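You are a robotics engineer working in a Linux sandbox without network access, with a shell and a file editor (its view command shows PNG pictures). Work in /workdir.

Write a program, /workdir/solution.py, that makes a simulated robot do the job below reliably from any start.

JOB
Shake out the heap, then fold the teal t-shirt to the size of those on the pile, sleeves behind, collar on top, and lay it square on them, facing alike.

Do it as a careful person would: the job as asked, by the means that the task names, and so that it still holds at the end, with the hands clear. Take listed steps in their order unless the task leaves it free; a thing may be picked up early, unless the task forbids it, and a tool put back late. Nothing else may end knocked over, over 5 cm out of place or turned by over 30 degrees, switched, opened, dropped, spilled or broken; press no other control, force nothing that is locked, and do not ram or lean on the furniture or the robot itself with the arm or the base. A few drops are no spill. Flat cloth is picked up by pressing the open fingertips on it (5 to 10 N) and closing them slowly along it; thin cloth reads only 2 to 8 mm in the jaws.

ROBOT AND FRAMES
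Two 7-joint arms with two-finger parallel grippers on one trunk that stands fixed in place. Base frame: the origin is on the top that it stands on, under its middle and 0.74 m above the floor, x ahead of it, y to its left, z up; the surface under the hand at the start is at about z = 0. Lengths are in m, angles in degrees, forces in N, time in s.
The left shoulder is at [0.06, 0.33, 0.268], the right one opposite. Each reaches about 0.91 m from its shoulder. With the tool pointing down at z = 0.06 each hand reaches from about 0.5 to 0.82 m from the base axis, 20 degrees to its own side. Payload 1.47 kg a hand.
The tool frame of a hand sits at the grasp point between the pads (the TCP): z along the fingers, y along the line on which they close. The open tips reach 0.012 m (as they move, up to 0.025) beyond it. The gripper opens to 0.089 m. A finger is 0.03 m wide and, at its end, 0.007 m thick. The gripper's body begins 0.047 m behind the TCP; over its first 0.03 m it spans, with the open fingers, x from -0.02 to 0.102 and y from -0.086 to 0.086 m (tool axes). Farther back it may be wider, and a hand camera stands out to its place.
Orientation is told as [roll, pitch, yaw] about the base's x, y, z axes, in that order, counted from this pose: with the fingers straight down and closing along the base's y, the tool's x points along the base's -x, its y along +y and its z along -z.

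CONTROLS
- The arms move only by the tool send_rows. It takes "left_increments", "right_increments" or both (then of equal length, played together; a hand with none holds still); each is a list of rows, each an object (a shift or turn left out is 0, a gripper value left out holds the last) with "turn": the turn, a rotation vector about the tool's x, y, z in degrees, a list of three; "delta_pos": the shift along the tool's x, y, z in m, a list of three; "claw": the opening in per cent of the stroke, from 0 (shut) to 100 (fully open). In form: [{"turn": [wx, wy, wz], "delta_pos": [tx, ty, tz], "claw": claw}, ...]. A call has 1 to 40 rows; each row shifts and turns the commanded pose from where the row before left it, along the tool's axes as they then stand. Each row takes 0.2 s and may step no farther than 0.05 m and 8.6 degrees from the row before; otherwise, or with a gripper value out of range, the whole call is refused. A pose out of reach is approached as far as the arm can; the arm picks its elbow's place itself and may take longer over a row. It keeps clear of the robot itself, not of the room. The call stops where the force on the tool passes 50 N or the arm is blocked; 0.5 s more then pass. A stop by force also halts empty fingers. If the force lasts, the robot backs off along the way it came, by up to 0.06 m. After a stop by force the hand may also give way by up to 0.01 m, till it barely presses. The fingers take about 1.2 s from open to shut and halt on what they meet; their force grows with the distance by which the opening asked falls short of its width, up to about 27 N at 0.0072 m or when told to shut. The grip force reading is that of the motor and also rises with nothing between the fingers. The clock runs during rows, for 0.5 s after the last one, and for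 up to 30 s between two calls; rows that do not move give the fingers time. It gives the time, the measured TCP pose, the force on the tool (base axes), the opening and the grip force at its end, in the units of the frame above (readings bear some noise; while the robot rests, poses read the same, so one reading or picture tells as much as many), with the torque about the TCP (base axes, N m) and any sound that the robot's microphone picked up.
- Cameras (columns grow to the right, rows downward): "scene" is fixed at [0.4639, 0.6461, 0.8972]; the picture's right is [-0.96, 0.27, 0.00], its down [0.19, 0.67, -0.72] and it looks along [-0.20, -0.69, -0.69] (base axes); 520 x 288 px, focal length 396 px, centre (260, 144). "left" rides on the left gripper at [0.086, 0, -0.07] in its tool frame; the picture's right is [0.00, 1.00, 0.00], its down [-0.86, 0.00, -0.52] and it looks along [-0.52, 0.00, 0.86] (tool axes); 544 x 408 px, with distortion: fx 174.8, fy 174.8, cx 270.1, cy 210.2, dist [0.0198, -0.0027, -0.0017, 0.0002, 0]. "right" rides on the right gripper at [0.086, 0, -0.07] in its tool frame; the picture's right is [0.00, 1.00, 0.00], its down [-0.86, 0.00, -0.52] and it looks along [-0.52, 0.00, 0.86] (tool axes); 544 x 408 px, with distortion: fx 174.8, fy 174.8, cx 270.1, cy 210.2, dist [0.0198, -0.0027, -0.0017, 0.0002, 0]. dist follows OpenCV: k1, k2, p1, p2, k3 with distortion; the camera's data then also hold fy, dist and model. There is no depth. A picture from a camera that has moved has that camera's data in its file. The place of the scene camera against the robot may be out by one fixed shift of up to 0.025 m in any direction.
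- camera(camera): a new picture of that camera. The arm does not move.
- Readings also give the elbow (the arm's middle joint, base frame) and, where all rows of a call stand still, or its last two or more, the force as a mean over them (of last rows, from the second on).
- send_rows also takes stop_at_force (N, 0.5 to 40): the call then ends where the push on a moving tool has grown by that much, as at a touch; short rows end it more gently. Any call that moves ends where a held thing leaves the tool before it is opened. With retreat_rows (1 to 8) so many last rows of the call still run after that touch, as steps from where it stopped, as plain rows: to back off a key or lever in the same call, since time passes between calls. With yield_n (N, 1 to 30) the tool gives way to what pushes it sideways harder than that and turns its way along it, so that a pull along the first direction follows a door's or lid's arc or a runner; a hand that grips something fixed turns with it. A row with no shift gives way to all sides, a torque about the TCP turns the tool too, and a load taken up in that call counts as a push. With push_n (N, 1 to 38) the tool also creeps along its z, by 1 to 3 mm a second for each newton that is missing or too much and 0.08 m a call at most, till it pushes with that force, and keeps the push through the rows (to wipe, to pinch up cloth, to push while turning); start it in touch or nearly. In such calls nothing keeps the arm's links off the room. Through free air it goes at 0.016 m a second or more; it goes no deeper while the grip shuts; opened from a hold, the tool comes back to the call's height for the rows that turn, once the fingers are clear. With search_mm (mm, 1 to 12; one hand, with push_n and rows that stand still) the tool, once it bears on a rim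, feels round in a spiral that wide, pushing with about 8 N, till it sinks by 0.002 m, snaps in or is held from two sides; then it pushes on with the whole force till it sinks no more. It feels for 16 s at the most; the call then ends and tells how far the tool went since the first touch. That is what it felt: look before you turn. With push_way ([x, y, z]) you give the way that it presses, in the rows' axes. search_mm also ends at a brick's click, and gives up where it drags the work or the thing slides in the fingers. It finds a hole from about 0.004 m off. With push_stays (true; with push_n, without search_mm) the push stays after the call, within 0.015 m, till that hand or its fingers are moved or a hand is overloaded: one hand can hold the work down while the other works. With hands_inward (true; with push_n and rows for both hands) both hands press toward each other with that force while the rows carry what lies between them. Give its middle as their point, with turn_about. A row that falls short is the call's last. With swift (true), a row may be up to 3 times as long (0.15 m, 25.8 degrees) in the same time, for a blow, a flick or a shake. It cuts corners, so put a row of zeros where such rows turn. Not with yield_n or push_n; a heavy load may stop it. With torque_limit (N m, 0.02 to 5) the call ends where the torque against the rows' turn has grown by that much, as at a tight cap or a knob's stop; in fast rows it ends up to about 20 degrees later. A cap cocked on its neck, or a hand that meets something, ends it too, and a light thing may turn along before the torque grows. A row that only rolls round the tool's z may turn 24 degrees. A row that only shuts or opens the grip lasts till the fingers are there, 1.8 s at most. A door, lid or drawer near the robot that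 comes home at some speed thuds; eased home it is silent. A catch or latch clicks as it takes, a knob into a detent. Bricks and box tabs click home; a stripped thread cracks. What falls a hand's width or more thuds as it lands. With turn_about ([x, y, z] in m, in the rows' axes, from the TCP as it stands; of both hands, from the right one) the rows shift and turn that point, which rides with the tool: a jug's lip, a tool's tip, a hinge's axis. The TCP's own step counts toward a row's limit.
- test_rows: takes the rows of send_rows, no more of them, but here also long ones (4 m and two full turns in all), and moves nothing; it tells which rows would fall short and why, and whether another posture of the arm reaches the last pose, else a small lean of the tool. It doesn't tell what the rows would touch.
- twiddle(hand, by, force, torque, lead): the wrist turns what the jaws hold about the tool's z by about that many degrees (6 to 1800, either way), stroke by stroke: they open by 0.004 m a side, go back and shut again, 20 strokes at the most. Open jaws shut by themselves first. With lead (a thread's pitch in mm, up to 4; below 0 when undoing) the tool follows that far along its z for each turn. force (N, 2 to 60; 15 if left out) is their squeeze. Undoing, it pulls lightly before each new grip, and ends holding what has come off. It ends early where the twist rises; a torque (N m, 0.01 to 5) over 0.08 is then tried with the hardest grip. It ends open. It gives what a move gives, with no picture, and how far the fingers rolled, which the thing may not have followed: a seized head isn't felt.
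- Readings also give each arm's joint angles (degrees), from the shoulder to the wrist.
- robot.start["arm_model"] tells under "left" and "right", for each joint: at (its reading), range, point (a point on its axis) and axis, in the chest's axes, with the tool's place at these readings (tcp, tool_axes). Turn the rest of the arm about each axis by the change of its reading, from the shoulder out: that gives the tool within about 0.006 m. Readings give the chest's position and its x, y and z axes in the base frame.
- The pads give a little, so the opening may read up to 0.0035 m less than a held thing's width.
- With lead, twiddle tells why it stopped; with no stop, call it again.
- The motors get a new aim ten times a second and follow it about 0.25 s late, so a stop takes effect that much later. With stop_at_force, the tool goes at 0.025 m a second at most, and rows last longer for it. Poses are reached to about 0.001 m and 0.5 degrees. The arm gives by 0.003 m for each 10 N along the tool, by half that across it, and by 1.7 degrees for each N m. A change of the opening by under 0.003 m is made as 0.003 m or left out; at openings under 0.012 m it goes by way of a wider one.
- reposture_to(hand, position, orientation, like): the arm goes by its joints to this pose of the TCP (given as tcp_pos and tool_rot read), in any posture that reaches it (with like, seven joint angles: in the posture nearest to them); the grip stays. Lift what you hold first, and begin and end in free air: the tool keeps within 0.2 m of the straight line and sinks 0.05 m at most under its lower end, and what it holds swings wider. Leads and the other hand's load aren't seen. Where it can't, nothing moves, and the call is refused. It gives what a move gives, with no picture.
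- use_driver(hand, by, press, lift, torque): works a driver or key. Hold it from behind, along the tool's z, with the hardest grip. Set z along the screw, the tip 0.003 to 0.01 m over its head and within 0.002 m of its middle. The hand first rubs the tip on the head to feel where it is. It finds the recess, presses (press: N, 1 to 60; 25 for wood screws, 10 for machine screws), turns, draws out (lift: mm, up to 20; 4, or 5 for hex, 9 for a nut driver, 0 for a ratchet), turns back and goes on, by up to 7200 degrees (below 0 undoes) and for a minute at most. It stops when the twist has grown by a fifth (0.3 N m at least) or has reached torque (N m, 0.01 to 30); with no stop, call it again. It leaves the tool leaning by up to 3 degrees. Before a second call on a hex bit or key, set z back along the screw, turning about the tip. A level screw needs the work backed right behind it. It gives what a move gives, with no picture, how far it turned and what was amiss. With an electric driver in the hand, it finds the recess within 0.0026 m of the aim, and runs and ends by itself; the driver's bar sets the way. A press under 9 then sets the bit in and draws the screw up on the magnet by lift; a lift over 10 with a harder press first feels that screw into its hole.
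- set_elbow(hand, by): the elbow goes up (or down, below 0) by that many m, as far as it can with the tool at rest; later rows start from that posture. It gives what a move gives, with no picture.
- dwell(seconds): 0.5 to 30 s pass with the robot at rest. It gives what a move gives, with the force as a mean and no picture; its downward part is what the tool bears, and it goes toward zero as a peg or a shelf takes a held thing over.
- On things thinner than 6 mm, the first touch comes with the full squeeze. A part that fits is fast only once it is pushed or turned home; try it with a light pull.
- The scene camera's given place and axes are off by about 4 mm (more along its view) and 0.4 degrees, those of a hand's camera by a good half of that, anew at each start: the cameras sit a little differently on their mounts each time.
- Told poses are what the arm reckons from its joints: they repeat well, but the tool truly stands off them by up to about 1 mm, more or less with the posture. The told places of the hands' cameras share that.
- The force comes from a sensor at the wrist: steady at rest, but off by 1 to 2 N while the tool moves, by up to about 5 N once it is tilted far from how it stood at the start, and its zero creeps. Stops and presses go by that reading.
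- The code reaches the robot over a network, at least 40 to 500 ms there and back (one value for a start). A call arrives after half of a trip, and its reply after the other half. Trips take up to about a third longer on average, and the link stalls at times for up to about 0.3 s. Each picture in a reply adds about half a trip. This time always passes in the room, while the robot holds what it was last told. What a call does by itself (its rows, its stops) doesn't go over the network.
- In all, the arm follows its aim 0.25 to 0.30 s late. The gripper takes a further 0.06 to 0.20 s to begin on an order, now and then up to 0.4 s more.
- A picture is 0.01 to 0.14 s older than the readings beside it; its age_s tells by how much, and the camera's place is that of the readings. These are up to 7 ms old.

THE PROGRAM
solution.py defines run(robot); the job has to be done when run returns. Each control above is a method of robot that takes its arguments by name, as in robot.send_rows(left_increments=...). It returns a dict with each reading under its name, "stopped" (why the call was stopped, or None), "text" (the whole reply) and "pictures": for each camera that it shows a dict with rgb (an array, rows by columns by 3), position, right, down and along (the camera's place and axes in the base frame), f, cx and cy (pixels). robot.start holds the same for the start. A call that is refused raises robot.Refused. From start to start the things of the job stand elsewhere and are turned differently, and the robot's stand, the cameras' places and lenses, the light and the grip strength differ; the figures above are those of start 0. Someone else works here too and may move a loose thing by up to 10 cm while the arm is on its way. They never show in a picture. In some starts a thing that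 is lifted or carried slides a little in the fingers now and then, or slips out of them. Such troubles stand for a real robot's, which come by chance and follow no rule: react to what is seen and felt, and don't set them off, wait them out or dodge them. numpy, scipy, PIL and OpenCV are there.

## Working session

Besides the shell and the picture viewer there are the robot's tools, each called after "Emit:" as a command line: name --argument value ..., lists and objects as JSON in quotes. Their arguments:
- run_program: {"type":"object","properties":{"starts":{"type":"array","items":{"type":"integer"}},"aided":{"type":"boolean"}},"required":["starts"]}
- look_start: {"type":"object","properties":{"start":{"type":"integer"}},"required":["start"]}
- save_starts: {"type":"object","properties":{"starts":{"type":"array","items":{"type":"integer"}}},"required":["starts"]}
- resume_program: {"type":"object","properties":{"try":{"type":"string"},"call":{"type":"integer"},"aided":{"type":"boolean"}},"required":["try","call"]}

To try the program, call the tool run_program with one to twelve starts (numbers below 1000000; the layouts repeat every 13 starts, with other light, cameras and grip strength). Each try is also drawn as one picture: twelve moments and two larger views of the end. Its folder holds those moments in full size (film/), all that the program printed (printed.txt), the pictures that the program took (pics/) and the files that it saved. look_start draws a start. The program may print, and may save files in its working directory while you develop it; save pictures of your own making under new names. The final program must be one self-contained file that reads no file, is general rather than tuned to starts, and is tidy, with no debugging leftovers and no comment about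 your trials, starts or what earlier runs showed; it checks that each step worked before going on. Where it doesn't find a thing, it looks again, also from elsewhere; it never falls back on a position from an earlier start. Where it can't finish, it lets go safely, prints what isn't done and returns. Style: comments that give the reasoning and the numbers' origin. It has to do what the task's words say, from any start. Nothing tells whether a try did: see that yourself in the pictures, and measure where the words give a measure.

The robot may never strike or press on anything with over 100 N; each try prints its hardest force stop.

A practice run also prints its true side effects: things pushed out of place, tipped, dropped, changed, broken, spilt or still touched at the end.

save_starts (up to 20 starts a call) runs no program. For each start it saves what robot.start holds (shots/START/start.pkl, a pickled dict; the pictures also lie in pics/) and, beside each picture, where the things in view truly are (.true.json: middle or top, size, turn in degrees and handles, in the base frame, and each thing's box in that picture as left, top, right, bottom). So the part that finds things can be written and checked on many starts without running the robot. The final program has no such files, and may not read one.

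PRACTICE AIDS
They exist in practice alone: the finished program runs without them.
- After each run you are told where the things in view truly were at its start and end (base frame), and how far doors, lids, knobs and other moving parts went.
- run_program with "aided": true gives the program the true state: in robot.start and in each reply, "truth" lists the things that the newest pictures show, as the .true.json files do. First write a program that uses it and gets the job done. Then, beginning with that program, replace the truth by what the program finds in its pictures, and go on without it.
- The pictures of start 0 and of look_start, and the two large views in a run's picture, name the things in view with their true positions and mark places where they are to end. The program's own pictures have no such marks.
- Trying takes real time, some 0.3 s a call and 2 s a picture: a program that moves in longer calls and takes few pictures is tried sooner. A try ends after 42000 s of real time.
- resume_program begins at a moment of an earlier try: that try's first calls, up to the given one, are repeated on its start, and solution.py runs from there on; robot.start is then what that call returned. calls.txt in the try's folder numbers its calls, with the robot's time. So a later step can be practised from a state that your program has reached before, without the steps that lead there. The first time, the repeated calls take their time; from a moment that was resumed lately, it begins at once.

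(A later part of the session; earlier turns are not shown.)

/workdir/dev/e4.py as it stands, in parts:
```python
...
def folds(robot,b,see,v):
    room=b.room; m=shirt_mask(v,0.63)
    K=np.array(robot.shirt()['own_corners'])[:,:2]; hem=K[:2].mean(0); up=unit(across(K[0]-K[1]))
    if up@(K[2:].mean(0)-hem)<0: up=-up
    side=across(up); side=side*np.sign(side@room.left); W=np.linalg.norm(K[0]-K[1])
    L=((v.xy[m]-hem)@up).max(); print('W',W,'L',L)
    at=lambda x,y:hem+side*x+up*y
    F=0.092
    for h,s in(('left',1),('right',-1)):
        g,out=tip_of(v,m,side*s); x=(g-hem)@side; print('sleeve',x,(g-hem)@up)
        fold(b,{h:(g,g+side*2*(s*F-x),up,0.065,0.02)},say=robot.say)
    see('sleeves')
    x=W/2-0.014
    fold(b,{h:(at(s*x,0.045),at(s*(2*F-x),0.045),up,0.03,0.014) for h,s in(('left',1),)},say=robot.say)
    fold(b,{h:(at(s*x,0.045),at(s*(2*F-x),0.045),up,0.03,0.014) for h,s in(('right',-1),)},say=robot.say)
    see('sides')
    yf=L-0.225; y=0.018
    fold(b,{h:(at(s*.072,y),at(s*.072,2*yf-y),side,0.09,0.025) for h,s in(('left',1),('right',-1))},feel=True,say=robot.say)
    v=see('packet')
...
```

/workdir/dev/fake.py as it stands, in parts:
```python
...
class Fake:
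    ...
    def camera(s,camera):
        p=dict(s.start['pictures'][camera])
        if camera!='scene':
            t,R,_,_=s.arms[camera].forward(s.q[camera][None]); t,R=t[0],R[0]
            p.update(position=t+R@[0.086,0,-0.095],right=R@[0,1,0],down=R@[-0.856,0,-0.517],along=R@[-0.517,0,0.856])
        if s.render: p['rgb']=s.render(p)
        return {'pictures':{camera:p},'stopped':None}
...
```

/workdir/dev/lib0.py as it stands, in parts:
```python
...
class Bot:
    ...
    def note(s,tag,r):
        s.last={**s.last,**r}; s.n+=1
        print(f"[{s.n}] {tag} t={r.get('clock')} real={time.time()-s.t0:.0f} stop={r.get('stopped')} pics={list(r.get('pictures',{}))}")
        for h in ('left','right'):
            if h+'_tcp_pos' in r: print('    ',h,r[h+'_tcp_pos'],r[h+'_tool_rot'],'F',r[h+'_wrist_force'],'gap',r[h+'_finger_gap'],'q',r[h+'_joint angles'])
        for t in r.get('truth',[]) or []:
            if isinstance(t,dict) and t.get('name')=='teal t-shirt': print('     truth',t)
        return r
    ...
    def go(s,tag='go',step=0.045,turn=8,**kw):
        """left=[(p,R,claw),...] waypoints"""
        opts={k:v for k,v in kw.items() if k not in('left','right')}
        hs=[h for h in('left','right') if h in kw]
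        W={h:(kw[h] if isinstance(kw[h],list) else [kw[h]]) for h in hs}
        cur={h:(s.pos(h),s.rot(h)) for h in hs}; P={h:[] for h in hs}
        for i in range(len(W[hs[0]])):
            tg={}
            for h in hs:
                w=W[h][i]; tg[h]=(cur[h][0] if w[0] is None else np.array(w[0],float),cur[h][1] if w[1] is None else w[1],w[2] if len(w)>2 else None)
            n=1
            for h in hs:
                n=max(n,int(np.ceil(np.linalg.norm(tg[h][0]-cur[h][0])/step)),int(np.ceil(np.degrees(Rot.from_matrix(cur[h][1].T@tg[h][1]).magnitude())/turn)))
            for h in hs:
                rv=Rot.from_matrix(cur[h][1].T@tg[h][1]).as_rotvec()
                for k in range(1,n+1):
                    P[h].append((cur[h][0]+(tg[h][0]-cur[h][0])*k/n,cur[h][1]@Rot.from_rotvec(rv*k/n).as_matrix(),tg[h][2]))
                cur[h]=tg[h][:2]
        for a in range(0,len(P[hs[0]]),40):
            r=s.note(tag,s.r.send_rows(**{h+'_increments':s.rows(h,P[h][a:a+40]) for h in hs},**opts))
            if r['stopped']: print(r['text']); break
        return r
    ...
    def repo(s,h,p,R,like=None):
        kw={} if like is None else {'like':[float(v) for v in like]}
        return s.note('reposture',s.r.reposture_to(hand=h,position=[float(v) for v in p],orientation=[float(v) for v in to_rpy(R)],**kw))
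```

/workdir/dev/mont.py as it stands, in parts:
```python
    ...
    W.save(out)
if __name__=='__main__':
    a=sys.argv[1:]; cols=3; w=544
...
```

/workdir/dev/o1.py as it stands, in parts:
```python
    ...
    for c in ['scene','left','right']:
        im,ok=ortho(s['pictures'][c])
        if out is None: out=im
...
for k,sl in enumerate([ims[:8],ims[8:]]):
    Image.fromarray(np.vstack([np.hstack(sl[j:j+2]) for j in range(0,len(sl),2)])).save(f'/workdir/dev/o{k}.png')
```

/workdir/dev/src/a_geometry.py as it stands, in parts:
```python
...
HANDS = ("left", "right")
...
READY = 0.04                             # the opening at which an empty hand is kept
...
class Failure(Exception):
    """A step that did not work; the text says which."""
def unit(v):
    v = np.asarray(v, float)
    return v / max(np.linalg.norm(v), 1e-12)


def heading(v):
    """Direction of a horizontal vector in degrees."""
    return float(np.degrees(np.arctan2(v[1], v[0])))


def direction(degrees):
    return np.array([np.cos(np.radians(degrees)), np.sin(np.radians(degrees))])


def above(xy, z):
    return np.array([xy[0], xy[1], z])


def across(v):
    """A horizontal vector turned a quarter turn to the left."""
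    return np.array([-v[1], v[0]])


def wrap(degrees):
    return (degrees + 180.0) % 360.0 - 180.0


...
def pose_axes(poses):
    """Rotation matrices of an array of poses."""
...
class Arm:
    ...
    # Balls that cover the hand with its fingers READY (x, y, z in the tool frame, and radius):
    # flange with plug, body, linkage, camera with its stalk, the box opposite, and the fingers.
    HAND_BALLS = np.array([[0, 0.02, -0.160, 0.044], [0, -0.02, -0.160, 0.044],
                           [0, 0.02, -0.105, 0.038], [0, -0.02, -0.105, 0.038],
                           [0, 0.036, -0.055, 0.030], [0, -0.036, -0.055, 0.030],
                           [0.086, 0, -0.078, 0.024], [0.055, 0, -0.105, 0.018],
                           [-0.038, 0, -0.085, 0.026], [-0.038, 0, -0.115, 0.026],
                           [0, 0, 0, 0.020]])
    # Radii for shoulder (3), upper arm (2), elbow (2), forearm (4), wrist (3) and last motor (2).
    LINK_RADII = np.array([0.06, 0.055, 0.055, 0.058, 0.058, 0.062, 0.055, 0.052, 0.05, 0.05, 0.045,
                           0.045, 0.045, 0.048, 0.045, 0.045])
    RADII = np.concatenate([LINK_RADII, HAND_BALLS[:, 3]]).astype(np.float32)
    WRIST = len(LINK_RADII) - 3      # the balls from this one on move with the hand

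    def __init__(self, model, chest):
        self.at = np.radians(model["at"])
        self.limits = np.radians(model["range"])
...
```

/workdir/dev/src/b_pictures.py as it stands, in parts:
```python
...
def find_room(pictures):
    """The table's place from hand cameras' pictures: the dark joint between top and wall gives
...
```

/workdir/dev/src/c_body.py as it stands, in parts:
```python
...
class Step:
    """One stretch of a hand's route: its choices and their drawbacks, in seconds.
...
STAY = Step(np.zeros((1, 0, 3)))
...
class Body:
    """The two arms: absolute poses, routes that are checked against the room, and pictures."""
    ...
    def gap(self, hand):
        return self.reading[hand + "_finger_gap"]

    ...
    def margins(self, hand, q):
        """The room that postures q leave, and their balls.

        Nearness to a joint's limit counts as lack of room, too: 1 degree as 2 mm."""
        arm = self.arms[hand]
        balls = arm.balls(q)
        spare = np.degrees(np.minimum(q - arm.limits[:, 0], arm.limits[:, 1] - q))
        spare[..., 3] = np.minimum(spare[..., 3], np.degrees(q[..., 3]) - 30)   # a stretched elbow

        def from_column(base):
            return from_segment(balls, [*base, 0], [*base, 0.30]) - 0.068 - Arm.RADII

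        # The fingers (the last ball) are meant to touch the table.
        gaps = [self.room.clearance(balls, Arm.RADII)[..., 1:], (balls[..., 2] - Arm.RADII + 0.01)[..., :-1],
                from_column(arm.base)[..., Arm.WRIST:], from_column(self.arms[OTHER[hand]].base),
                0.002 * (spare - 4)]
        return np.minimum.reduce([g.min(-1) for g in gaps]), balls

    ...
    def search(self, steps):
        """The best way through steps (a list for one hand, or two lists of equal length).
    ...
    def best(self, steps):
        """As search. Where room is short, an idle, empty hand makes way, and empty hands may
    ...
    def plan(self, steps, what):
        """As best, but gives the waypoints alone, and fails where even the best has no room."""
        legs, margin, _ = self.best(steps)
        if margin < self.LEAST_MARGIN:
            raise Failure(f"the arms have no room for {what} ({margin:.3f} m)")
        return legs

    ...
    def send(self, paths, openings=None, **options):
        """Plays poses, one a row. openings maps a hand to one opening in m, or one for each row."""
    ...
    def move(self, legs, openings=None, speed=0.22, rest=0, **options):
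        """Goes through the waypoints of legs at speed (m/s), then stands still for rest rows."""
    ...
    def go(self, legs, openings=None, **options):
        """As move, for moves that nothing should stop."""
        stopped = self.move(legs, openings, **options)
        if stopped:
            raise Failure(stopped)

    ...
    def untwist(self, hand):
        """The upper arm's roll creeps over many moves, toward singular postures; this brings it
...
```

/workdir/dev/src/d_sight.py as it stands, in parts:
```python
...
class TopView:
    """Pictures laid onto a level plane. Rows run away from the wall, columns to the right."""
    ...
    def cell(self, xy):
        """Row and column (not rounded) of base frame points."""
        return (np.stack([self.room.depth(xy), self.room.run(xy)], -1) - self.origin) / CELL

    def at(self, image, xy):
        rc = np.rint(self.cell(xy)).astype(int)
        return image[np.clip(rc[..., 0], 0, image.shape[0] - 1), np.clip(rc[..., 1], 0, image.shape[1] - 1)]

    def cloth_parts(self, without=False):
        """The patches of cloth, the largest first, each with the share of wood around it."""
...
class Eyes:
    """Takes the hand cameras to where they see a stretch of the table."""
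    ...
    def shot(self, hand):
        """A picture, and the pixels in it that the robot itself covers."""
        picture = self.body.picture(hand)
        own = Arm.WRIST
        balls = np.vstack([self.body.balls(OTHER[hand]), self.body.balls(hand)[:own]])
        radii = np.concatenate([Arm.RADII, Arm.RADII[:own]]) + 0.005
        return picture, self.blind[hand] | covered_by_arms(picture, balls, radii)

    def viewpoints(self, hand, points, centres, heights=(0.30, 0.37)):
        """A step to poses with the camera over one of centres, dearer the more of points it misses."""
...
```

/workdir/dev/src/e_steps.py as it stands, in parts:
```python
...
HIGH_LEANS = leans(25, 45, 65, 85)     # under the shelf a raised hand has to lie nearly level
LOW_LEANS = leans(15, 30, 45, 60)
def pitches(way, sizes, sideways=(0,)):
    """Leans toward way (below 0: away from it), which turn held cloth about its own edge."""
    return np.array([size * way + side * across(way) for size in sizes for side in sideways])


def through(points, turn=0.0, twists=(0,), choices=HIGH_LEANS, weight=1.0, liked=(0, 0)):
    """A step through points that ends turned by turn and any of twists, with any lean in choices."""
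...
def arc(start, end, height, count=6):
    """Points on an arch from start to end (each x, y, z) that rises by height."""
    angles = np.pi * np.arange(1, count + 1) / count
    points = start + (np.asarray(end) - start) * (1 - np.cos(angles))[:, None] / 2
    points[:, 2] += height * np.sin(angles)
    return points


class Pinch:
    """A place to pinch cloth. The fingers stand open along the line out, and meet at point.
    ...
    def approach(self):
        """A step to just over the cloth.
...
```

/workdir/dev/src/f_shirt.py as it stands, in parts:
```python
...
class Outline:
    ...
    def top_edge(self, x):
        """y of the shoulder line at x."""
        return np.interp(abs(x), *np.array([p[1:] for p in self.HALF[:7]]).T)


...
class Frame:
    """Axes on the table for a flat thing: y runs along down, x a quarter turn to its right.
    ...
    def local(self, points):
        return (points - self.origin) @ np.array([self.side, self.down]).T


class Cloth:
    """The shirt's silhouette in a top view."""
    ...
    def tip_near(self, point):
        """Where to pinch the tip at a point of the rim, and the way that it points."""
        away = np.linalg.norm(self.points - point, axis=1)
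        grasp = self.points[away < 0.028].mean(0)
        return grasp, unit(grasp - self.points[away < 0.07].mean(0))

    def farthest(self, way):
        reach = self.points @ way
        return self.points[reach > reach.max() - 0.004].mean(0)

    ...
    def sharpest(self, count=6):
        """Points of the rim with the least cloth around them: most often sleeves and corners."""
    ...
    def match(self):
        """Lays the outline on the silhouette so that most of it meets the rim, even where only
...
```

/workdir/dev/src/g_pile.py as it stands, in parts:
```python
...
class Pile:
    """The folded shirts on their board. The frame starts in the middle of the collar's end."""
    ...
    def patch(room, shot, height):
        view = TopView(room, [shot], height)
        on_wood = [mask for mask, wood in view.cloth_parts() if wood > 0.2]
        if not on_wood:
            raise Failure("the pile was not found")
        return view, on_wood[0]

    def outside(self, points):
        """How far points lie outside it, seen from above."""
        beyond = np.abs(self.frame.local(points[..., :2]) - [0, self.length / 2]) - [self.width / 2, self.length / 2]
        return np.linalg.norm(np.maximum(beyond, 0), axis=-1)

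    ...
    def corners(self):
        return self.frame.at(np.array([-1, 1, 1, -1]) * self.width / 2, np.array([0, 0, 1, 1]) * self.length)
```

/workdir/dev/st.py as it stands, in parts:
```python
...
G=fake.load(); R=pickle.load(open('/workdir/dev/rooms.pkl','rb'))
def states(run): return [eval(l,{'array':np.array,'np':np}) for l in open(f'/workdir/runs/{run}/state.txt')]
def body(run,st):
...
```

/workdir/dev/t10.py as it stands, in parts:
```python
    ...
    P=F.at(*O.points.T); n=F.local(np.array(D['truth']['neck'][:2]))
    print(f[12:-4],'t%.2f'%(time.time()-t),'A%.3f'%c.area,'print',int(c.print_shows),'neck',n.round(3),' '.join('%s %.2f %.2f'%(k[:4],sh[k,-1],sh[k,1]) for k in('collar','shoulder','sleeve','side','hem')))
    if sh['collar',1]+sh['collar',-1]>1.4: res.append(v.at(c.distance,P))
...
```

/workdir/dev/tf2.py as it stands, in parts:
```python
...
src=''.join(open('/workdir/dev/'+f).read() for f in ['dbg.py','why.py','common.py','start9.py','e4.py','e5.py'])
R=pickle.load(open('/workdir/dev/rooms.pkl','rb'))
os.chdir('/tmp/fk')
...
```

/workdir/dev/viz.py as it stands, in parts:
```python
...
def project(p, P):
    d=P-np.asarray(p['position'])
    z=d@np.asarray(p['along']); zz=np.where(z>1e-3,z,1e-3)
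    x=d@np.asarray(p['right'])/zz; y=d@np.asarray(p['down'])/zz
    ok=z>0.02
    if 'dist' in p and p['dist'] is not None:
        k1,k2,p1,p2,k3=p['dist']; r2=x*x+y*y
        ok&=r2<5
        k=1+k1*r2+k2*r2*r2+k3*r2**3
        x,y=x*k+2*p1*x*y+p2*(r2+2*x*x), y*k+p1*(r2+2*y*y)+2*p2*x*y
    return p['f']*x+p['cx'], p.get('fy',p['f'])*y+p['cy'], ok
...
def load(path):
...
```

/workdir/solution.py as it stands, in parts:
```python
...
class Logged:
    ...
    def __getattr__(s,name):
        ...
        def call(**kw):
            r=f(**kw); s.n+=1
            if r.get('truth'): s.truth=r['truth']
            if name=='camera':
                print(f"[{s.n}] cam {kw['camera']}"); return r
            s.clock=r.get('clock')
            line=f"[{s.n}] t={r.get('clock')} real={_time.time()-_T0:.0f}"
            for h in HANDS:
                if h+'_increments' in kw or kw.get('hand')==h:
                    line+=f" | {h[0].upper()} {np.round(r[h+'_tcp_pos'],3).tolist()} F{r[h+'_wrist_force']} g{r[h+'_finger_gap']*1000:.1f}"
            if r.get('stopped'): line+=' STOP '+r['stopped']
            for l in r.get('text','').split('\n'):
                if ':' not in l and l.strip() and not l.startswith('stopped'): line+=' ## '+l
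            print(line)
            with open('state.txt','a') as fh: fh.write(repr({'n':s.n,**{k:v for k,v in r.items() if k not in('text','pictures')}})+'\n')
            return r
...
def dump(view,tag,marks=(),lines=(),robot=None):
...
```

```bash
cd /workdir/dev; cat > src/h_job.py <<'E'


# ---------------------------------------------------------------- the job

TRAVEL = 0.45                              # speed of an empty hand
SIDES = {"left": -1, "right": 1}           # which way each hand lies along the table
ANY_TWIST = (0, -30, 30, -60, 60, 90)
V = dict(hold_x=0.115, hold_across=True, fold_across=True, hem_hands=2, carry_bite=0.035)


def note(*args, **more):
    pass


class Worker:
    """Looking, taking and letting go: what all steps of the job are made of."""

    def __init__(self, robot):
        self.body = Body(robot)
        self.eyes = Eyes(self.body)
        self.room = self.body.room = find_room([robot.start["pictures"][h] for h in HANDS])

    def spot(self, depth, run, z):
        return above(self.room.place(depth, run), z)

    def area(self, depths, runs):
        return np.array([self.room.place(d, r) for d in np.linspace(*depths, 5) for r in np.linspace(*runs, 7)])

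    def look(self, areas, roam=0.09):
        """Pictures of an area for each hand, from at most roam beside its middle."""
        shifts = roam * np.array([a * self.room.ahead + b * self.room.left for a in (-1, 0, 1) for b in (-1, 0, 1)])
        steps = {h: [self.eyes.viewpoints(h, points, points.mean(0) + shifts)] for h, points in areas.items()}
        self.body.go(self.body.plan(steps, "a look"), {h: READY for h in areas}, speed=TRAVEL)
        shots = [self.eyes.shot(h) for h in areas]
        for hand in areas:
            self.body.untwist(hand)
        return shots

    def halves(self, attempt):
        """The table's halves, to be looked at from another place at each attempt."""
        depths = [(0.1, 0.55), (0.02, 0.35), (0.25, 0.6)][attempt]
        return {"left": self.area(depths, (0.1, 0.55)), "right": self.area(depths, (0.62, 1.08))}

    def find_shirt(self, areas=None):
        """The shirt as it lies. Where it is not seen whole, the free hands look from elsewhere."""
        areas = areas or {"left": self.area((0.02, 0.45), (0.14, 0.45)), "right": self.area((0.02, 0.45), (0.35, 0.66))}
        for attempt in range(3):
            view = TopView(self.room, self.look({h: a for h, a in areas.items() if h not in self.body.holding}))
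            parts = [mask for mask, wood in view.cloth_parts(self.room.pile.outside(view.xy) < 0.012) if wood < 0.2]
            areas = self.halves(attempt)
            if parts:
                cloth = Cloth(view, parts[0])
                around = ndimage.binary_dilation(cloth.mask, iterations=3) & ~cloth.mask
                note("view", view=view, cloth=cloth, seen=view.seen[around].mean())
                if view.seen[around].mean() > (0.6 if self.body.holding else 0.96) or attempt == 2:
                    return cloth
                some = cloth.points[::len(cloth.points) // 30]
                areas = {h: some - 0.08 * (1 + attempt) * side * self.room.left for h, side in SIDES.items()}
        raise Failure("the shirt was not found")

    def find_pile(self):
        """Measures the pile from above, searching the table for it where need be."""
        middle = self.room.pile.middle if self.room.pile else None
        for attempt in range(3):
            if middle is None:
                view = TopView(self.room, self.look(self.halves(attempt)), 0.04)
                on_wood = [mask for mask, wood in view.cloth_parts() if wood > 0.2]
                if not on_wood:
                    continue
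                middle = view.xy[on_wood[0]].mean(0)
            try:
                self.room.pile = Pile(self.room, self.look_down_on(middle))
                note("pile", pile=self.room.pile)
                return self.room.pile
            except Failure as failure:
                note("no pile", why=failure)
                middle = None
        raise Failure("the pile was not found")

    def nearest_hand(self, point):
        return "left" if self.room.run(point) < self.room.LENGTH / 2 else "right"

    def look_down_on(self, middle):
        """Two pictures of what lies at middle: from straight above, and from 0.12 m beside that."""
        hand = self.nearest_hand(middle)
        ring = middle + 0.18 * direction(np.arange(0, 360, 15)).T
        aside = 0.12 * unit(self.room.place(0.15, self.room.LENGTH / 2) - middle)
        return (self.look({hand: ring}, 0.025)
                + self.look({hand: np.vstack([(ring + middle) / 2] + [middle + 2 * aside] * len(ring))}, 0.025))

    def take(self, leg, pinches):
        """Goes along leg to the pinches, presses with 7 N and closes the fingers slowly."""
        body = self.body
        body.go([leg], {h: p.opening for h, p in pinches.items()}, speed=TRAVEL)
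        shut = np.array([0, 0.2, 0.4, 0.6, 0.8, 1, 1])
        paths = {}
        for hand, pinch in pinches.items():
            closing = pose_axes(body.aim[hand])[:, 1]
            inward = -closing * np.sign(closing[:2] @ pinch.out) * pinch.reach
            paths[hand] = body.aim[hand] + np.outer(shut, [*inward, 0, 0, 0])
            body.taken_at[hand] = body.aim[hand]
        body.holding |= set(pinches)
        body.send(paths, {h: p.opening * (1 - shut) for h, p in pinches.items()}, push_n=7)
        self.check_hold()

    def check_hold(self):
        # Two layers of the cloth read 2.7 mm in the jaws.
        for hand in self.body.holding:
            if self.body.gap(hand) < 0.0012:
                raise Failure(f"the {hand} hand holds no cloth")

    def carry(self, legs, **options):
        self.body.go(legs, **options)
        self.check_hold()

    def release(self, opening=0.03):
        """Opens the hands that hold, and draws them back out of the cloth."""
        body, hands = self.body, list(self.body.holding)
        body.holding.clear()
        back = {h: body.aim[h] - [*0.03 * pose_axes(body.aim[h])[:, 2], 0, 0, 0] for h in hands}
        body.send({h: np.array([body.aim[h], back[h]]) for h in hands}, {h: opening for h in hands})

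    def let_go(self):
        """Lowers whatever is held onto the table, and opens the hands."""
        body = self.body
        for hand in [h for h in body.holding if body.aim[h][2] > 0.12]:
            place = self.spot(0.2, np.clip(self.room.run(body.aim[hand]), 0.2, 0.55), 0.08)
            legs, margin, _ = body.best({hand: [through([place], 0, range(-180, 181, 60), LOW_LEANS, 0.1)]})
            if margin >= body.LEAST_MARGIN:
                body.move(legs)
        if body.holding:
            self.release(READY)

    def first_with_room(self, options, what, enough=0.008):
        """The first of options (pairs of a label and steps) that leaves enough room, or else the
        cheapest; gives its label and legs."""
        found = []
        for label, steps in options:
            legs, margin, cost = self.body.best(steps)
            note("plan", what=what, margin=margin, cost=cost)
            if margin >= enough:
                return label, legs
            if margin >= self.body.LEAST_MARGIN:
                found.append((cost, label, legs))
        if not found:
            raise Failure(f"the arms have no room for {what}")
        return min(found, key=lambda f: f[0])[1:]


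class Job(Worker):
    """Shakes the shirt out, lays it flat on its face, folds it, and turns it over onto the pile."""

    # ---- shaking out

    def free_end(self):
        """The run at which the free part of the table ends."""
        return np.clip(self.room.run(self.room.pile.corners()).min(), 0.6, 0.66)

    def hang(self, cloth, tips):
        """The left hand lifts the shirt by one of tips, shakes it, and trails it along the table."""
        end = self.free_end()

        def option(tip):
            grasp, out = cloth.tip_near(tip)
            pinch = Pinch(grasp, across(out), 0.05, twists=ANY_TWIST, surface=0.006)
            twists = (-90, 0, 90)
            # The shirt is 0.5 m long from corner to corner.
            way = [self.spot(0.17, end - 0.24, 0.42), self.spot(0.17, end - 0.06, 0.5), self.spot(0.15, end - 0.31, 0.27)]
            first = above(0.7 * grasp + 0.3 * self.room.place(0.17, end - 0.3), 0.22)
            return pinch, {"left": [pinch.approach(), through([first], 0, (-50, 0, 50), HIGH_LEANS, 0.3)]
                           + [through([point], 0, twists, HIGH_LEANS, 0.2) for point in way]
                           + [through([self.spot(0.14, end - 0.56, 0.03)], 0, twists, LOW_LEANS, 0.5)]}

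        pinch, legs = self.first_with_room(map(option, tips), "lifting the shirt")
        self.take(legs[0], {"left": pinch})
        self.carry(legs[1:4], speed=0.35)
        self.shake([0, 0, -0.11], 3)
        note("hung")
        self.carry(legs[4:], speed=0.3)
        note("trailed")

    def shake(self, stroke, times):
        body = self.body
        rows = np.outer([1, 0] * times + [0], [*stroke, 0, 0, 0])
        stopped = body.send({h: body.aim[h] + rows for h in body.holding}, swift=True)
        if stopped:
            raise Failure(stopped)

    def shake_out(self, cloth, tips, hangs):
        """Hangs the shirt from one end after another, and spreads it between the last two.

        What trails farthest behind the hand is a sleeve or a corner of the hem. Spread between a
        sleeve and the opposite corner, the shirt shows its collar and both shoulders."""
        for count in range(1, hangs + 3):
            self.hang(cloth, tips)
            cloth = self.find_shirt({"right": self.area((0.03, 0.3), (0.3, 0.62))})
            tips = [cloth.farthest(-self.room.left)]
            # From a true end it trails 0.37 m or more.
            length = np.linalg.norm(tips[0] - self.body.aim["left"][:2])
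            note("length", length=length)
            if count >= hangs and length > 0.36:
                return self.spread(*cloth.tip_near(tips[0]))
            self.release()
        raise Failure("the shirt stays tangled")

    def spread(self, grasp, out):
        """The right hand takes the trailing end; both hands pull the shirt taut in the air, shake
        it and lay it down toward the wall."""
        body, room, middle = self.body, self.room, self.free_end() - 0.27
        pinch = Pinch(grasp, across(out), twists=ANY_TWIST, surface=0.006)
        held = {"left": body.aim["left"][:2], "right": grasp}
        width = np.linalg.norm(held["left"] - grasp)
        turn, twists = wrap(heading(room.left) - heading(held["left"] - grasp)), (-40, 0, 40)

        def place(hand, depth, width, z):
            return self.spot(depth, middle + SIDES[hand] * width / 2, z)

        def laying(hand, depth, width):
            return [through([place(hand, depth / 2 + 0.03, width, 0.19)], turn, twists, HIGH_LEANS, 0.3),
                    through([place(hand, 0.06, width, 0.02)], turn, twists, LOW_LEANS, 1)]

        def lifting(hand, depth):
            top = place(hand, depth, width, 0.40)
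            return [pinch.approach() if hand == "right" else STAY,
                    through([above(0.6 * held[hand] + 0.4 * top[:2], 0.2)], 0.4 * turn, twists, HIGH_LEANS, 0.3),
                    through([top], turn, twists, HIGH_LEANS, 0.3)] + laying(hand, depth, 0.43)

        depth, legs = self.first_with_room(((d, {h: lifting(h, d) for h in HANDS}) for d in (0.36, 0.32, 0.27)),
                                           "spreading the shirt")
        self.take(legs[0], {"right": pinch})
        self.carry(legs[1:3], speed=0.3)
        for widest in np.arange(0.48, width + 0.01, -0.03):
            legs, margin, _ = body.search({h: [Step([[place(h, depth, widest, 0.40)]])] for h in HANDS})
            if margin >= body.LEAST_MARGIN:
                body.move(legs, speed=0.025, stop_at_force=2.5)
                break
        width = np.linalg.norm((body.aim["left"] - body.aim["right"])[:2]) - 0.02
        note("stretched", width=width)
        self.carry([{h: [[*place(h, depth, width, 0.40), *body.aim[h][3:]]] for h in HANDS}])
        self.shake([*0.06 * room.ahead, -0.02], 2)
        self.carry(body.plan({h: laying(h, depth, width) for h in HANDS}, "laying the shirt down"), speed=0.2)
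        self.release()
        note("spread")

    # ---- laying it flat

    def flat_places(self):
        """Frames for the flat shirt, hem at the wall, the roomiest first. It only just fits between
        the wall and the robot's feet."""
        room = self.room
        feet = np.array([arm.base for arm in self.body.arms.values()] + [[0, 0]])
        found = []
        for run in np.arange(0.3, 0.5, 0.02):
            for depth in np.arange(0.455, 0.41, -0.005):
                frame = Frame(room.place(depth, run), room.ahead)
                outline = frame.at(*OUTLINE.points.T)
                if np.linalg.norm(outline[:, None] - feet, axis=2).min() > 0.058:
                    break
            # The hands will work at the shoulders and the cuffs.
            hands = frame.at(np.array([-0.21, -0.11, 0.11, 0.21]), np.array([0.13, 0.07, 0.07, 0.13]))
            cramped = np.maximum(0, 0.24 - np.linalg.norm(hands[:, None] - feet[:2], axis=2)) ** 2
            on_board = max(0, Pile.BOARD + 0.02 - room.pile.outside(outline).min())
            found.append((10 * cramped.sum() - depth + 3 * on_board, frame))
        return [frame for _, frame in sorted(found, key=lambda f: f[0])]

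    def spread_by_shoulders(self, cloth, frame):
        """Lifts the shirt by its shoulders, shakes it and lays it down, drawing it from the wall.

        The cloth stays on the same side of the fingers all the while, so no edge is turned over."""
        x, pinches = V["hold_x"], {}
        for hand, side in SIDES.items():
            edge = cloth.edge(frame.at(side * x, OUTLINE.top_edge(x)), -frame.down, 0.025)
            if V["hold_across"]:
                bite = 0.03
                pinches[hand] = Pinch(edge + bite * frame.down, -frame.down, one_sided=True, twists=(0, -20, 20))
            else:
                bite = 0.018
                pinches[hand] = Pinch(edge + bite * frame.down, side * frame.side + 0.4 * frame.down, one_sided=True, twists=(0, -20, 20))
        y = OUTLINE.top_edge(x) + bite
        half = np.linalg.norm(pinches["left"].point - pinches["right"].point) / 2 - 0.002
        hanging = OUTLINE.LENGTH - y

        def route(hand, goal):
            turn, across_by = wrap(heading(goal.down) - heading(frame.down)), SIDES[hand] * half
            wall = self.room.depth(goal.origin)

            def to(y, z, sizes, weight, liked=0):
                return through([above(goal.at(across_by, y), z)], turn, (-15, 0, 15),
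                               pitches(goal.down, sizes, (-25, 0, 25)), weight, liked * goal.down)

            first = above(0.6 * pinches[hand].point + 0.4 * goal.at(across_by, wall - 0.2), 0.2)
            return [pinches[hand].approach(), through([first], 0.4 * turn, (-15, 0, 15), LOW_LEANS, 0.5),
                    to(wall - 0.18, hanging + 0.05, (0, 25, 45, 60, 75), 0.5),
                    to(wall - 0.025, hanging + 0.02, (50, 65, 80), 0.5),
                    to((wall - 0.025 + y) / 2 + 0.01, hanging / 2, (0, 20, 40, 60), 0.5),
                    to(y, 0.018, (-30, -15, 0, 15, 30), 3, 15 if V["hold_across"] else 0)]

        _, legs = self.first_with_room(((goal, {h: route(h, goal) for h in HANDS}) for goal in self.flat_places()[:4]),
                                       "laying the shirt flat", 0.005)
        self.take(legs[0], pinches)
        self.carry(legs[1:3], speed=0.3)
        self.shake([*-0.06 * self.room.ahead, -0.02], 2)
        note("shoulders up", photos=True)
        self.carry(legs[3:], speed=0.15)
        note("laid flat", photos=True)
        self.release()

    def lay_flat(self):
        """Works on the shirt, however it lies, till it lies flat on its face."""
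        laid = False
        for _ in range(8):
            cloth = self.find_shirt()
            frame, meets = cloth.match()
            note("match", cloth=cloth, frame=frame, meets=meets)
            collar = min(meets["collar", -1], meets["collar", 1]) > 0.8 and cloth.area > 0.065
            shoulders = collar and meets["shoulder", -1] + meets["shoulder", 1] > 1.3
            if laid and cloth.area > 0.105:
                return cloth, frame
            laid = shoulders and not cloth.print_shows and frame.down @ self.room.ahead > -0.2
            if V.get("any_face"):
                laid = shoulders
            if laid:
                self.spread_by_shoulders(cloth, frame)
            elif shoulders:
                # It comes to lie face down if the left hand last holds it by its wearer's right
                # side, and each hanging leads to the other side.
                side = 1 if meets["sleeve", 1] > meets["sleeve", -1] else -1
                wearers_right = (side == 1) == cloth.print_shows
                self.shake_out(cloth, [cloth.farthest(unit(side * frame.side - 0.4 * frame.down))], 1 if wearers_right else 2)
            else:
                # Tips at the wall are those that were held last time.
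                tips = sorted(cloth.sharpest(), key=lambda tip: self.room.depth(tip) < 0.14)
                self.shake_out(cloth, tips, V.get("hangs", 2))
        raise Failure("the shirt would not lie flat")

    # ---- folding

    def folding(self, pinch, goal, rise, height):
        """Steps that take a pinched edge over to goal. The fingers end up pointing back along the
        flap, so that its edge is left turned over."""
        back = unit(pinch.point - goal)
        points = arc(above(pinch.point, 0.003), above(goal, height), rise)
        return [pinch.approach(), through(points[:3], 0, (0, -15, 15), pitches(back, range(-20, 61, 20), (-20, 0, 20)), 1, 30 * back),
                through(points[3:], 0, (0, -15, 15), pitches(back, range(-15, 76, 15), (-20, 0, 20)), 3,
                        45 * back - np.asarray(pinch.lean))]

    def fold_over(self, options, what):
        """Makes the cheapest of some folds; each maps hands to the arguments of folding."""
        pinches, legs = self.first_with_room((({h: fold[0] for h, fold in option.items()},
                                               {h: self.folding(*fold) for h, fold in option.items()})
                                              for option in options), what, 1)
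        self.take(legs[0], pinches)
        self.carry(legs[1:], speed=0.15)
        note("folded " + what, photos=True)
        self.release()

    def fold_sides(self, cloth, frame):
        """Folds each side onto the back: first by the cuff, then by the corner of the hem."""
        x, y = frame.local(cloth.points).T
        hem = np.percentile(y, 99.5)
        for side in (-1, 1):
            out = side * frame.side
            cuff = cloth.tip_near(cloth.points[np.argmax(side * x - (y > 0.27))])[0]
            corner = frame.at(side * OUTLINE.HALF_WIDTH, min(hem, self.room.depth(frame.origin) - 0.02) - 0.03)
            for start, rise in ((cuff, 0.065), (corner, 0.03)):
                edge = cloth.edge(start, out)
                if V["fold_across"]:
                    pinch = Pinch(edge - 0.028 * out, out, one_sided=True, twists=(0, -20, 20))
                else:
                    point = edge - 0.014 * out - self.room.ahead * max(0, 0.085 - self.room.depth(edge))
                    pinch = Pinch(point, frame.down, 0.035, twists=(0, -20, 20), lean=-30 * out)
                far, along = frame.local(pinch.point)
                # The creases run together a little toward the hem, which must not show at the end.
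                crease = self.room.pile.width / 2 + 0.002 - 0.025 * along
                goal = frame.at(2 * side * crease - far, along)
                self.fold_over([{h: (pinch, goal, rise, 0.02)} for h in HANDS], "a side")
            if V.get("looks") and side == -1:
                self.find_shirt()

    def fold_hem(self, cloth, frame):
        """Folds the hem up over the back."""
        hem = frame.local(cloth.edge(frame.at(0, OUTLINE.LENGTH), frame.down, 0.08))[1]
        y = min(hem - 0.02, self.room.depth(frame.origin) - 0.035)
        # The bend itself takes up about 0.02 m of cloth.
        to = 2 * self.room.pile.length - y - 0.005
        if V["hem_hands"] == 2:
            fold = {h: (Pinch(frame.at(side * 0.058, y), frame.side, 0.035, lean=-30 * side * frame.side, surface=0.006),
                        frame.at(side * 0.058, to), 0.09, 0.03) for h, side in SIDES.items()}
            options = [fold]
        else:
            options = [{h: (Pinch(frame.at(0, y), frame.side, 0.075, surface=0.006), frame.at(0, to), 0.09, 0.03)}
                       for h in HANDS]
        self.fold_over(options, "the hem")

    # ---- onto the pile

    def stack(self, cloth, frame):
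        """Lifts the packet by its fold and lays it on the pile, collar first, which turns it over."""
        pile, bite = self.find_pile(), V["carry_bite"]
        x, y = frame.local(cloth.points).T
        length = np.percentile(y, 99.5)
        band = x[(y > length - 0.06) & (y < length - 0.02)]
        edge = cloth.edge(frame.at((band.min() + band.max()) / 2, length), frame.down)
        length = frame.local(edge)[1]
        pinch = Pinch(edge - bite * frame.down, frame.down, bite + 0.015, one_sided=True, surface=0.015)
        hanging, goal = length - bite, pile.frame
        end = (pile.length + length) / 2 - bite
        turn = wrap(heading(goal.down) - heading(-frame.down))
        note("packet", length=length, width=band.max() - band.min())

        def to(point, z, turn, way, sizes, weight, liked=0):
            return through([above(point, z)], turn, (0,), pitches(way, sizes, (-8, 0, 8)), weight, liked * way)

        high, some = pile.top + hanging + 0.05, range(-45, 46, 15)
        steps = [pinch.approach(),
                 to(pinch.point - 0.3 * hanging * frame.down, 0.5 * hanging, 0, frame.down, some, 0.5),
                 to(pinch.point - 0.4 * hanging * frame.down, high, 0, frame.down, some, 0.5),
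                 to(goal.at(0, end - hanging - 0.02), high, turn, -goal.down, some, 0.5),
                 to(goal.at(0, end - hanging - 0.01), high - 0.045, turn, -goal.down, some, 0.5),
                 to(goal.at(0, end), pile.top + 0.025, turn, -goal.down, some, 3, 30)]
        hand, legs = self.first_with_room(((h, {h: steps}) for h in HANDS), "carrying the folded shirt", 1)
        self.take(legs[0], {hand: pinch})
        note("packet pinched", photos=True)
        self.carry(legs[1:3], speed=0.15)
        note("packet up", photos=True)
        self.carry(legs[3:4], speed=0.2, rest=3)
        note("over pile", photos=True)
        self.carry(legs[4:], speed=0.1)
        note("on pile", photos=True)
        self.release()

    def run(self):
        for hand in HANDS:
            self.body.untwist(hand)
        self.find_pile()
        cloth, frame = self.lay_flat()
        self.fold_sides(cloth, frame)
        self.fold_hem(self.find_shirt(), frame)
        self.stack(self.find_shirt(), frame)
        note("end", view=TopView(self.room, self.look_down_on(self.room.pile.middle)[:1], 0.06))
E
cat > dbg.py <<'E'


# ======== development logging (not part of the final program)
import time as _time, pickle as _pickle
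from PIL import Image as _Image
_T0=_time.time()
_LOG=[None]; _R=[None]
def print(*a):
    if _LOG[0] is None: _LOG[0]=open('log.txt','w')
    _LOG[0].write(' '.join(str(x) for x in a)+'\n'); _LOG[0].flush()
class Logged:
    def __init__(s,robot):
        s.r=robot; s.start=robot.start; s.Refused=robot.Refused; s.n=0; s.truth=robot.start.get('truth'); s.clock=0; _R[0]=s; s.job=None
    def __getattr__(s,name):
        f=getattr(s.r,name)
        def call(**kw):
            if s.clock>V.get('limit',1e9): raise SystemExit('time limit')
            r=f(**kw); s.n+=1
            if r.get('truth'): s.truth=r['truth']
            if name=='camera': return r
            s.clock=r.get('clock')
            line=f"[{s.n}] t={r.get('clock')} real={_time.time()-_T0:.0f}"+(' repost' if name=='reposture_to' else '')
            for h in HANDS:
                if h+'_increments' in kw or kw.get('hand')==h:
                    line+=f" | {h[0].upper()} {_tab(r[h+'_tcp_pos'])} F{r[h+'_wrist_force']} g{r[h+'_finger_gap']*1000:.1f}"
            if r.get('stopped'): line+=' STOP '+r['stopped'][:110]
            for l in r.get('text','').split('\n'):
                if ':' not in l and l.strip() and not l.startswith('stopped'): line+=' ## '+l
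            print(line)
            with open('state.txt','a') as fh: fh.write(repr({'n':s.n,'kw':kw,**{k:v for k,v in r.items() if k not in('text','pictures')}})+'\n')
            return r
        return call
    def shirt(s):
        for t in s.truth or []:
            if t['name']=='teal t-shirt': return t
def _tab(p):
    j=_R[0].job
    return '(%.3f %.3f %.3f)'%((j.room.depth(p),j.room.run(p),p[2]) if j else tuple(p))
_NV=[0]
def _fmt(v):
    if isinstance(v,(float,np.floating)): return '%.3f'%v
    if isinstance(v,Pile): return 'mid %s w%.3f l%.3f top%.3f yaw%.1f'%(v.middle.round(3),v.width,v.length,v.top,heading(-v.frame.down)-90)
    if isinstance(v,Frame): return _tab([*v.origin,0])+' %.1f'%wrap(heading(v.down)-_R[0].job.room.angle)
    if isinstance(v,Cloth): return 'A%.3f print%d'%(v.area,v.print_shows)
    if isinstance(v,dict) and ('collar',1) in v: return ' '.join('%s %.2f %.2f'%(k[:4],v[k,-1],v[k,1]) for k in('collar','shoulder','sleeve','side','hem'))
    return str(v)
def note(tag,view=None,photos=False,**more):
    robot=_R[0]; t=robot.shirt()
    line='    '+tag+' '+' '.join(f'{k}={_fmt(v)}' for k,v in more.items())
    if tag=='plan': line+=' cpu %.0f'%_time.process_time()
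    if t and (not more or view): line+=' | h '+' '.join(_tab(c) for c in t['own_corners'])+' n '+_tab(t['neck'])+f" open {t['lies_open']} top {t['top_z']}"
    if view is not None or (photos and V.get('photos')):
        _NV[0]+=1; name=f"v{_NV[0]:02d}_{tag.replace(' ','_')}"; line+=' -> '+name
    print(line)
    if view is not None:
        im=view.rgb.copy(); pt=lambda m:tuple(int(round(x)) for x in view.cell(np.asarray(m)[:2])[::-1])
        if t:
            for k,c in enumerate(t['own_corners']+[t['neck']]): cv2.putText(im,'hhssn'[k],np.add(pt(c),(-3,3)),0,0.35,(255,255,0),1)
        _Image.fromarray(im).save(name+'.png')
        _pickle.dump({'shots':view.shots,'corner':view.room.corner,'angle':view.room.angle,'truth':t,'all':robot.truth},open(name+'.pkl','wb'))
    elif photos and V.get('photos'):
        ims=[robot.camera(camera=c)['pictures'][c]['rgb'] for c in ('left','right','scene')]
        _Image.fromarray(np.hstack([np.pad(i,[(0,408-min(408,i.shape[0])),(0,0),(0,0)])[:408] for i in ims])).save(name+'.jpg',quality=92)
E
cat > fake2.py <<'E'
"""dry run of the whole job: kinematics + a paper-folding stand-in for the cloth"""
import sys,os,fake,pickle,time,glob,json,numpy as np,cv2
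R=pickle.load(open('/workdir/dev/rooms.pkl','rb'))
PILES=pickle.load(open('/workdir/dev/piles.pkl','rb'))
def dry(i,variant={},verbose=False,shift=(0,0),mirror=None):
    os.makedirs('/tmp/fk',exist_ok=True); os.chdir('/tmp/fk'); t0=time.process_time()
    G=fake.load(''.join(open('/workdir/dev/'+f).read() for f in ['dbg.py','why.py'])); log=[]; G['print']=lambda *a:log.append(' '.join(map(str,a)))
    G.setdefault('V',{}).update(variant); r=fake.Fake(i,G); room=G['Room'](R[i]['corner'],R[i]['angle']); P=room.place; F=G['Frame']; d=G['direction']
    c,yaw=PILES[i]; c=np.add(c,shift); pf=F(c,-d(yaw+90)); box=lambda f,w,l,y=0:f.at(np.array([-1,1,1,-1])*w/2,np.array([-1,-1,1,1])*l/2+y)
    H=np.array([p[1:] for p in G['Outline'].HALF]); full=np.vstack([H,(H*[-1,1])[::-1]])
    st={'poly':[np.array([c[:2] for c in [t for t in R[i]['T'].values() if t['name']=='teal t-shirt'][0]['corners']])],'sides':0}
    def render(p):
        im=np.full(p['rgb'].shape,150,np.uint8)
        def paint(poly,z,col):
            dense=np.concatenate([np.linspace(poly[k-1],poly[k],8) for k in range(len(poly))]); u,v,_=G['project'](p,np.column_stack([dense,np.full(len(dense),z)]))
            if ((np.column_stack([dense,np.full(len(dense),z)])-p['position'])@p['along']).min()>0.03: cv2.fillPoly(im,[np.clip(np.stack([u,v],1),-3000,3000).round().astype(np.int32)],col)
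        paint(box(pf,.224,.27),.008,(150,110,70))
        for poly in st['poly']: paint(poly,.003,(35,125,115))
        for z in (.012,.025,.038): paint(box(pf,.186,.222),z,(35,125,115))
        paint(box(pf,.045,.045,.025),.05 if st['poly'] else .07,(240,150,30))
        return im
    r.render=render; L=G['Logged'](r); note=G['note']
    def hook(tag,**kw):
        b=L.job.body
        if tag=='trailed': st['poly']=[np.array([P(*p) for p in[(.14,.1),(.08,.4),(.16,.53),(.22,.4)]])]
        if tag=='spread':
            m=mirror or (1 if i%2 else -1); a,e=(b.aim[h][:2] for h in (('left','right') if m==1 else ('right','left')))
            A,E=np.array([-.225*m,.11]),np.array([.14*m,.405]); f=F([0,0],[0,1]); ang=G['heading'](e-a)-G['heading'](f.at(*E)-f.at(*A)); f=F([0,0],d(90+ang)); f=F((a+e)/2-f.at(*(A+E)/2),f.down)
            pts=np.vstack([H[:11]*[m,1],(H[:7]*[-m,1])[::-1]]); st['poly']=[f.at(*pts.T)]
        if tag=='laid flat':
            a,e=b.aim['left'][:2],b.aim['right'][:2]; dn=G['across'](G['unit'](e-a)); st['f']=f=F((a+e)/2-dn*.06,dn); st['poly']=[f.at(*full.T)]
        if tag=='folded a side':
            st['sides']+=1
            if st['sides']>=4: st['poly']=[st['f'].at(np.clip(full[:,0],-.092,.092),full[:,1])]
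        if tag=='folded the hem': st['poly']=[st['f'].at(np.clip(full[:,0],-.092,.092),np.minimum(full[:,1],.225))]
        if tag=='on pile': st['poly']=[]
        kw.pop('view',None); note(tag,**kw)
    G['note']=hook
    try: L.job=G['Job'](L); L.job.run(); res='ok'
    except G['Failure'] as f: res='FAIL '+str(f)
    plans=[l.split('what=')[1].replace('margin=','').replace('cost=','').split(' cpu')[0].split() for l in log if l.startswith('    plan')]
    print(i,res,'t',L.clock,'rep',getattr(r,'reposts',0),'cpu',round(time.process_time()-t0),' '.join('%s:%d/%d'%((p[0] if len(p[0])>3 else p[1])[:4],float(p[-2])*1000,float(p[-1])) for p in plans),flush=True)
    if verbose: print('\n'.join(log))
    elif res!='ok': print('\n'.join([l for l in log if 'WHY' in l][-2:])[:700])
if __name__=='__main__':
    var=eval('dict(%s)'%os.environ.get('V',''))
    for i in map(int,sys.argv[1:]): dry(i,var,os.environ.get('VERB'))
E
python - <<'E'
import pickle,glob,numpy as np
P={}
for s in (0,1,2,3,4,5,6,7,8,10,11,12):
    for l in open(f'../runs/007_start{s}/state.txt'):
        st=eval(l,{'array':np.array,'np':np})
        for t in st.get('truth') or []:
            if t['name'].startswith('folded') and t['centre'][2]>.03:
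                if s in P and np.abs(np.subtract(P[s][0],t['centre'][:2])).max()>.004: print('moved',s,st['n'],P[s],t['centre'])
                P[s]=(t['centre'][:2],t['yaw'])
R=pickle.load(open('rooms.pkl','rb'))
for s in range(13):
    if s not in P:
        for t in R[s]['T'].values():
            if t['name'].startswith('folded') and t['centre'][2]>.03: P[s]=(t['centre'][:2],t['yaw'])
print(P); pickle.dump(P,open('piles.pkl','wb'))
E
python fake2.py 2
```

```text
{0: ([0.013, -0.571], -112.0), 1: ([0.227, -0.038], -64.0), 2: ([0.164, -0.527], -87.0), 3: ([0.169, -0.522], -81.0), 4: ([0.015, -0.547], -75.0), 5: ([0.182, -0.108], -101.0), 6: ([0.334, -0.499], -89.0), 7: ([0.277, -0.131], -65.0), 8: ([0.281, -0.419], -99.0), 10: ([0.359, -0.416], -94.0), 11: ([0.06, -0.54], -96.0), 12: ([0.33, -0.433], -52.0), 9: ([0.303, -0.394], -67.0)}
2 FAIL the arms have no room for the hem t 113.6 rep 1 cpu 10 lift:30/8 lift:27/14 spre:13/10 layi:20/25 side:26/11 side:10/15 side:5/9 side:7/20 side:-10/133 side:2/28 side:19/5 side:23/20 hem:-16/277
  WHY -0.016 left wall[24] 0.008 at 23/39 d0.05 r0.34 z0.09 yaw-359 lean[12.  0.] q[48, 5, -10, 134, -12, 32, -131]
      left lim[3] -0.004 at 38/39 d0.40 r0.34 z0.03 yaw-357 lean[ -2. -20.] q[85, -21, 10, 179, 59, 5, -140]
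      left nimble[0] -0.012 at 38/39 d0.40 r0.34 z0.03 yaw-357 lean[ -2. -20.] q[85, -21, 10, 179, 59, 5, -140]
      left short[0] 0.005 at 38/39 d0.40 r0.34 z0.03 yaw-357 lean[ -2. -20.] q[85, -21, 10, 179, 59, 5, -140]
      right wall[24] 0.008 at 25/39 d0.05 r0.46 z0.02 yaw361 lean[12.  0.] q[36, 14, 0, 136, -20, 20, -128]
      right post[20] 0.002 at 38/39 d0.40 r0.46 z0.03 yaw361 lean[-3. -0.] q[52, -21, 33, 168, 26, 33, -121]
      right nimble[0] -0.003 at 38/3
```

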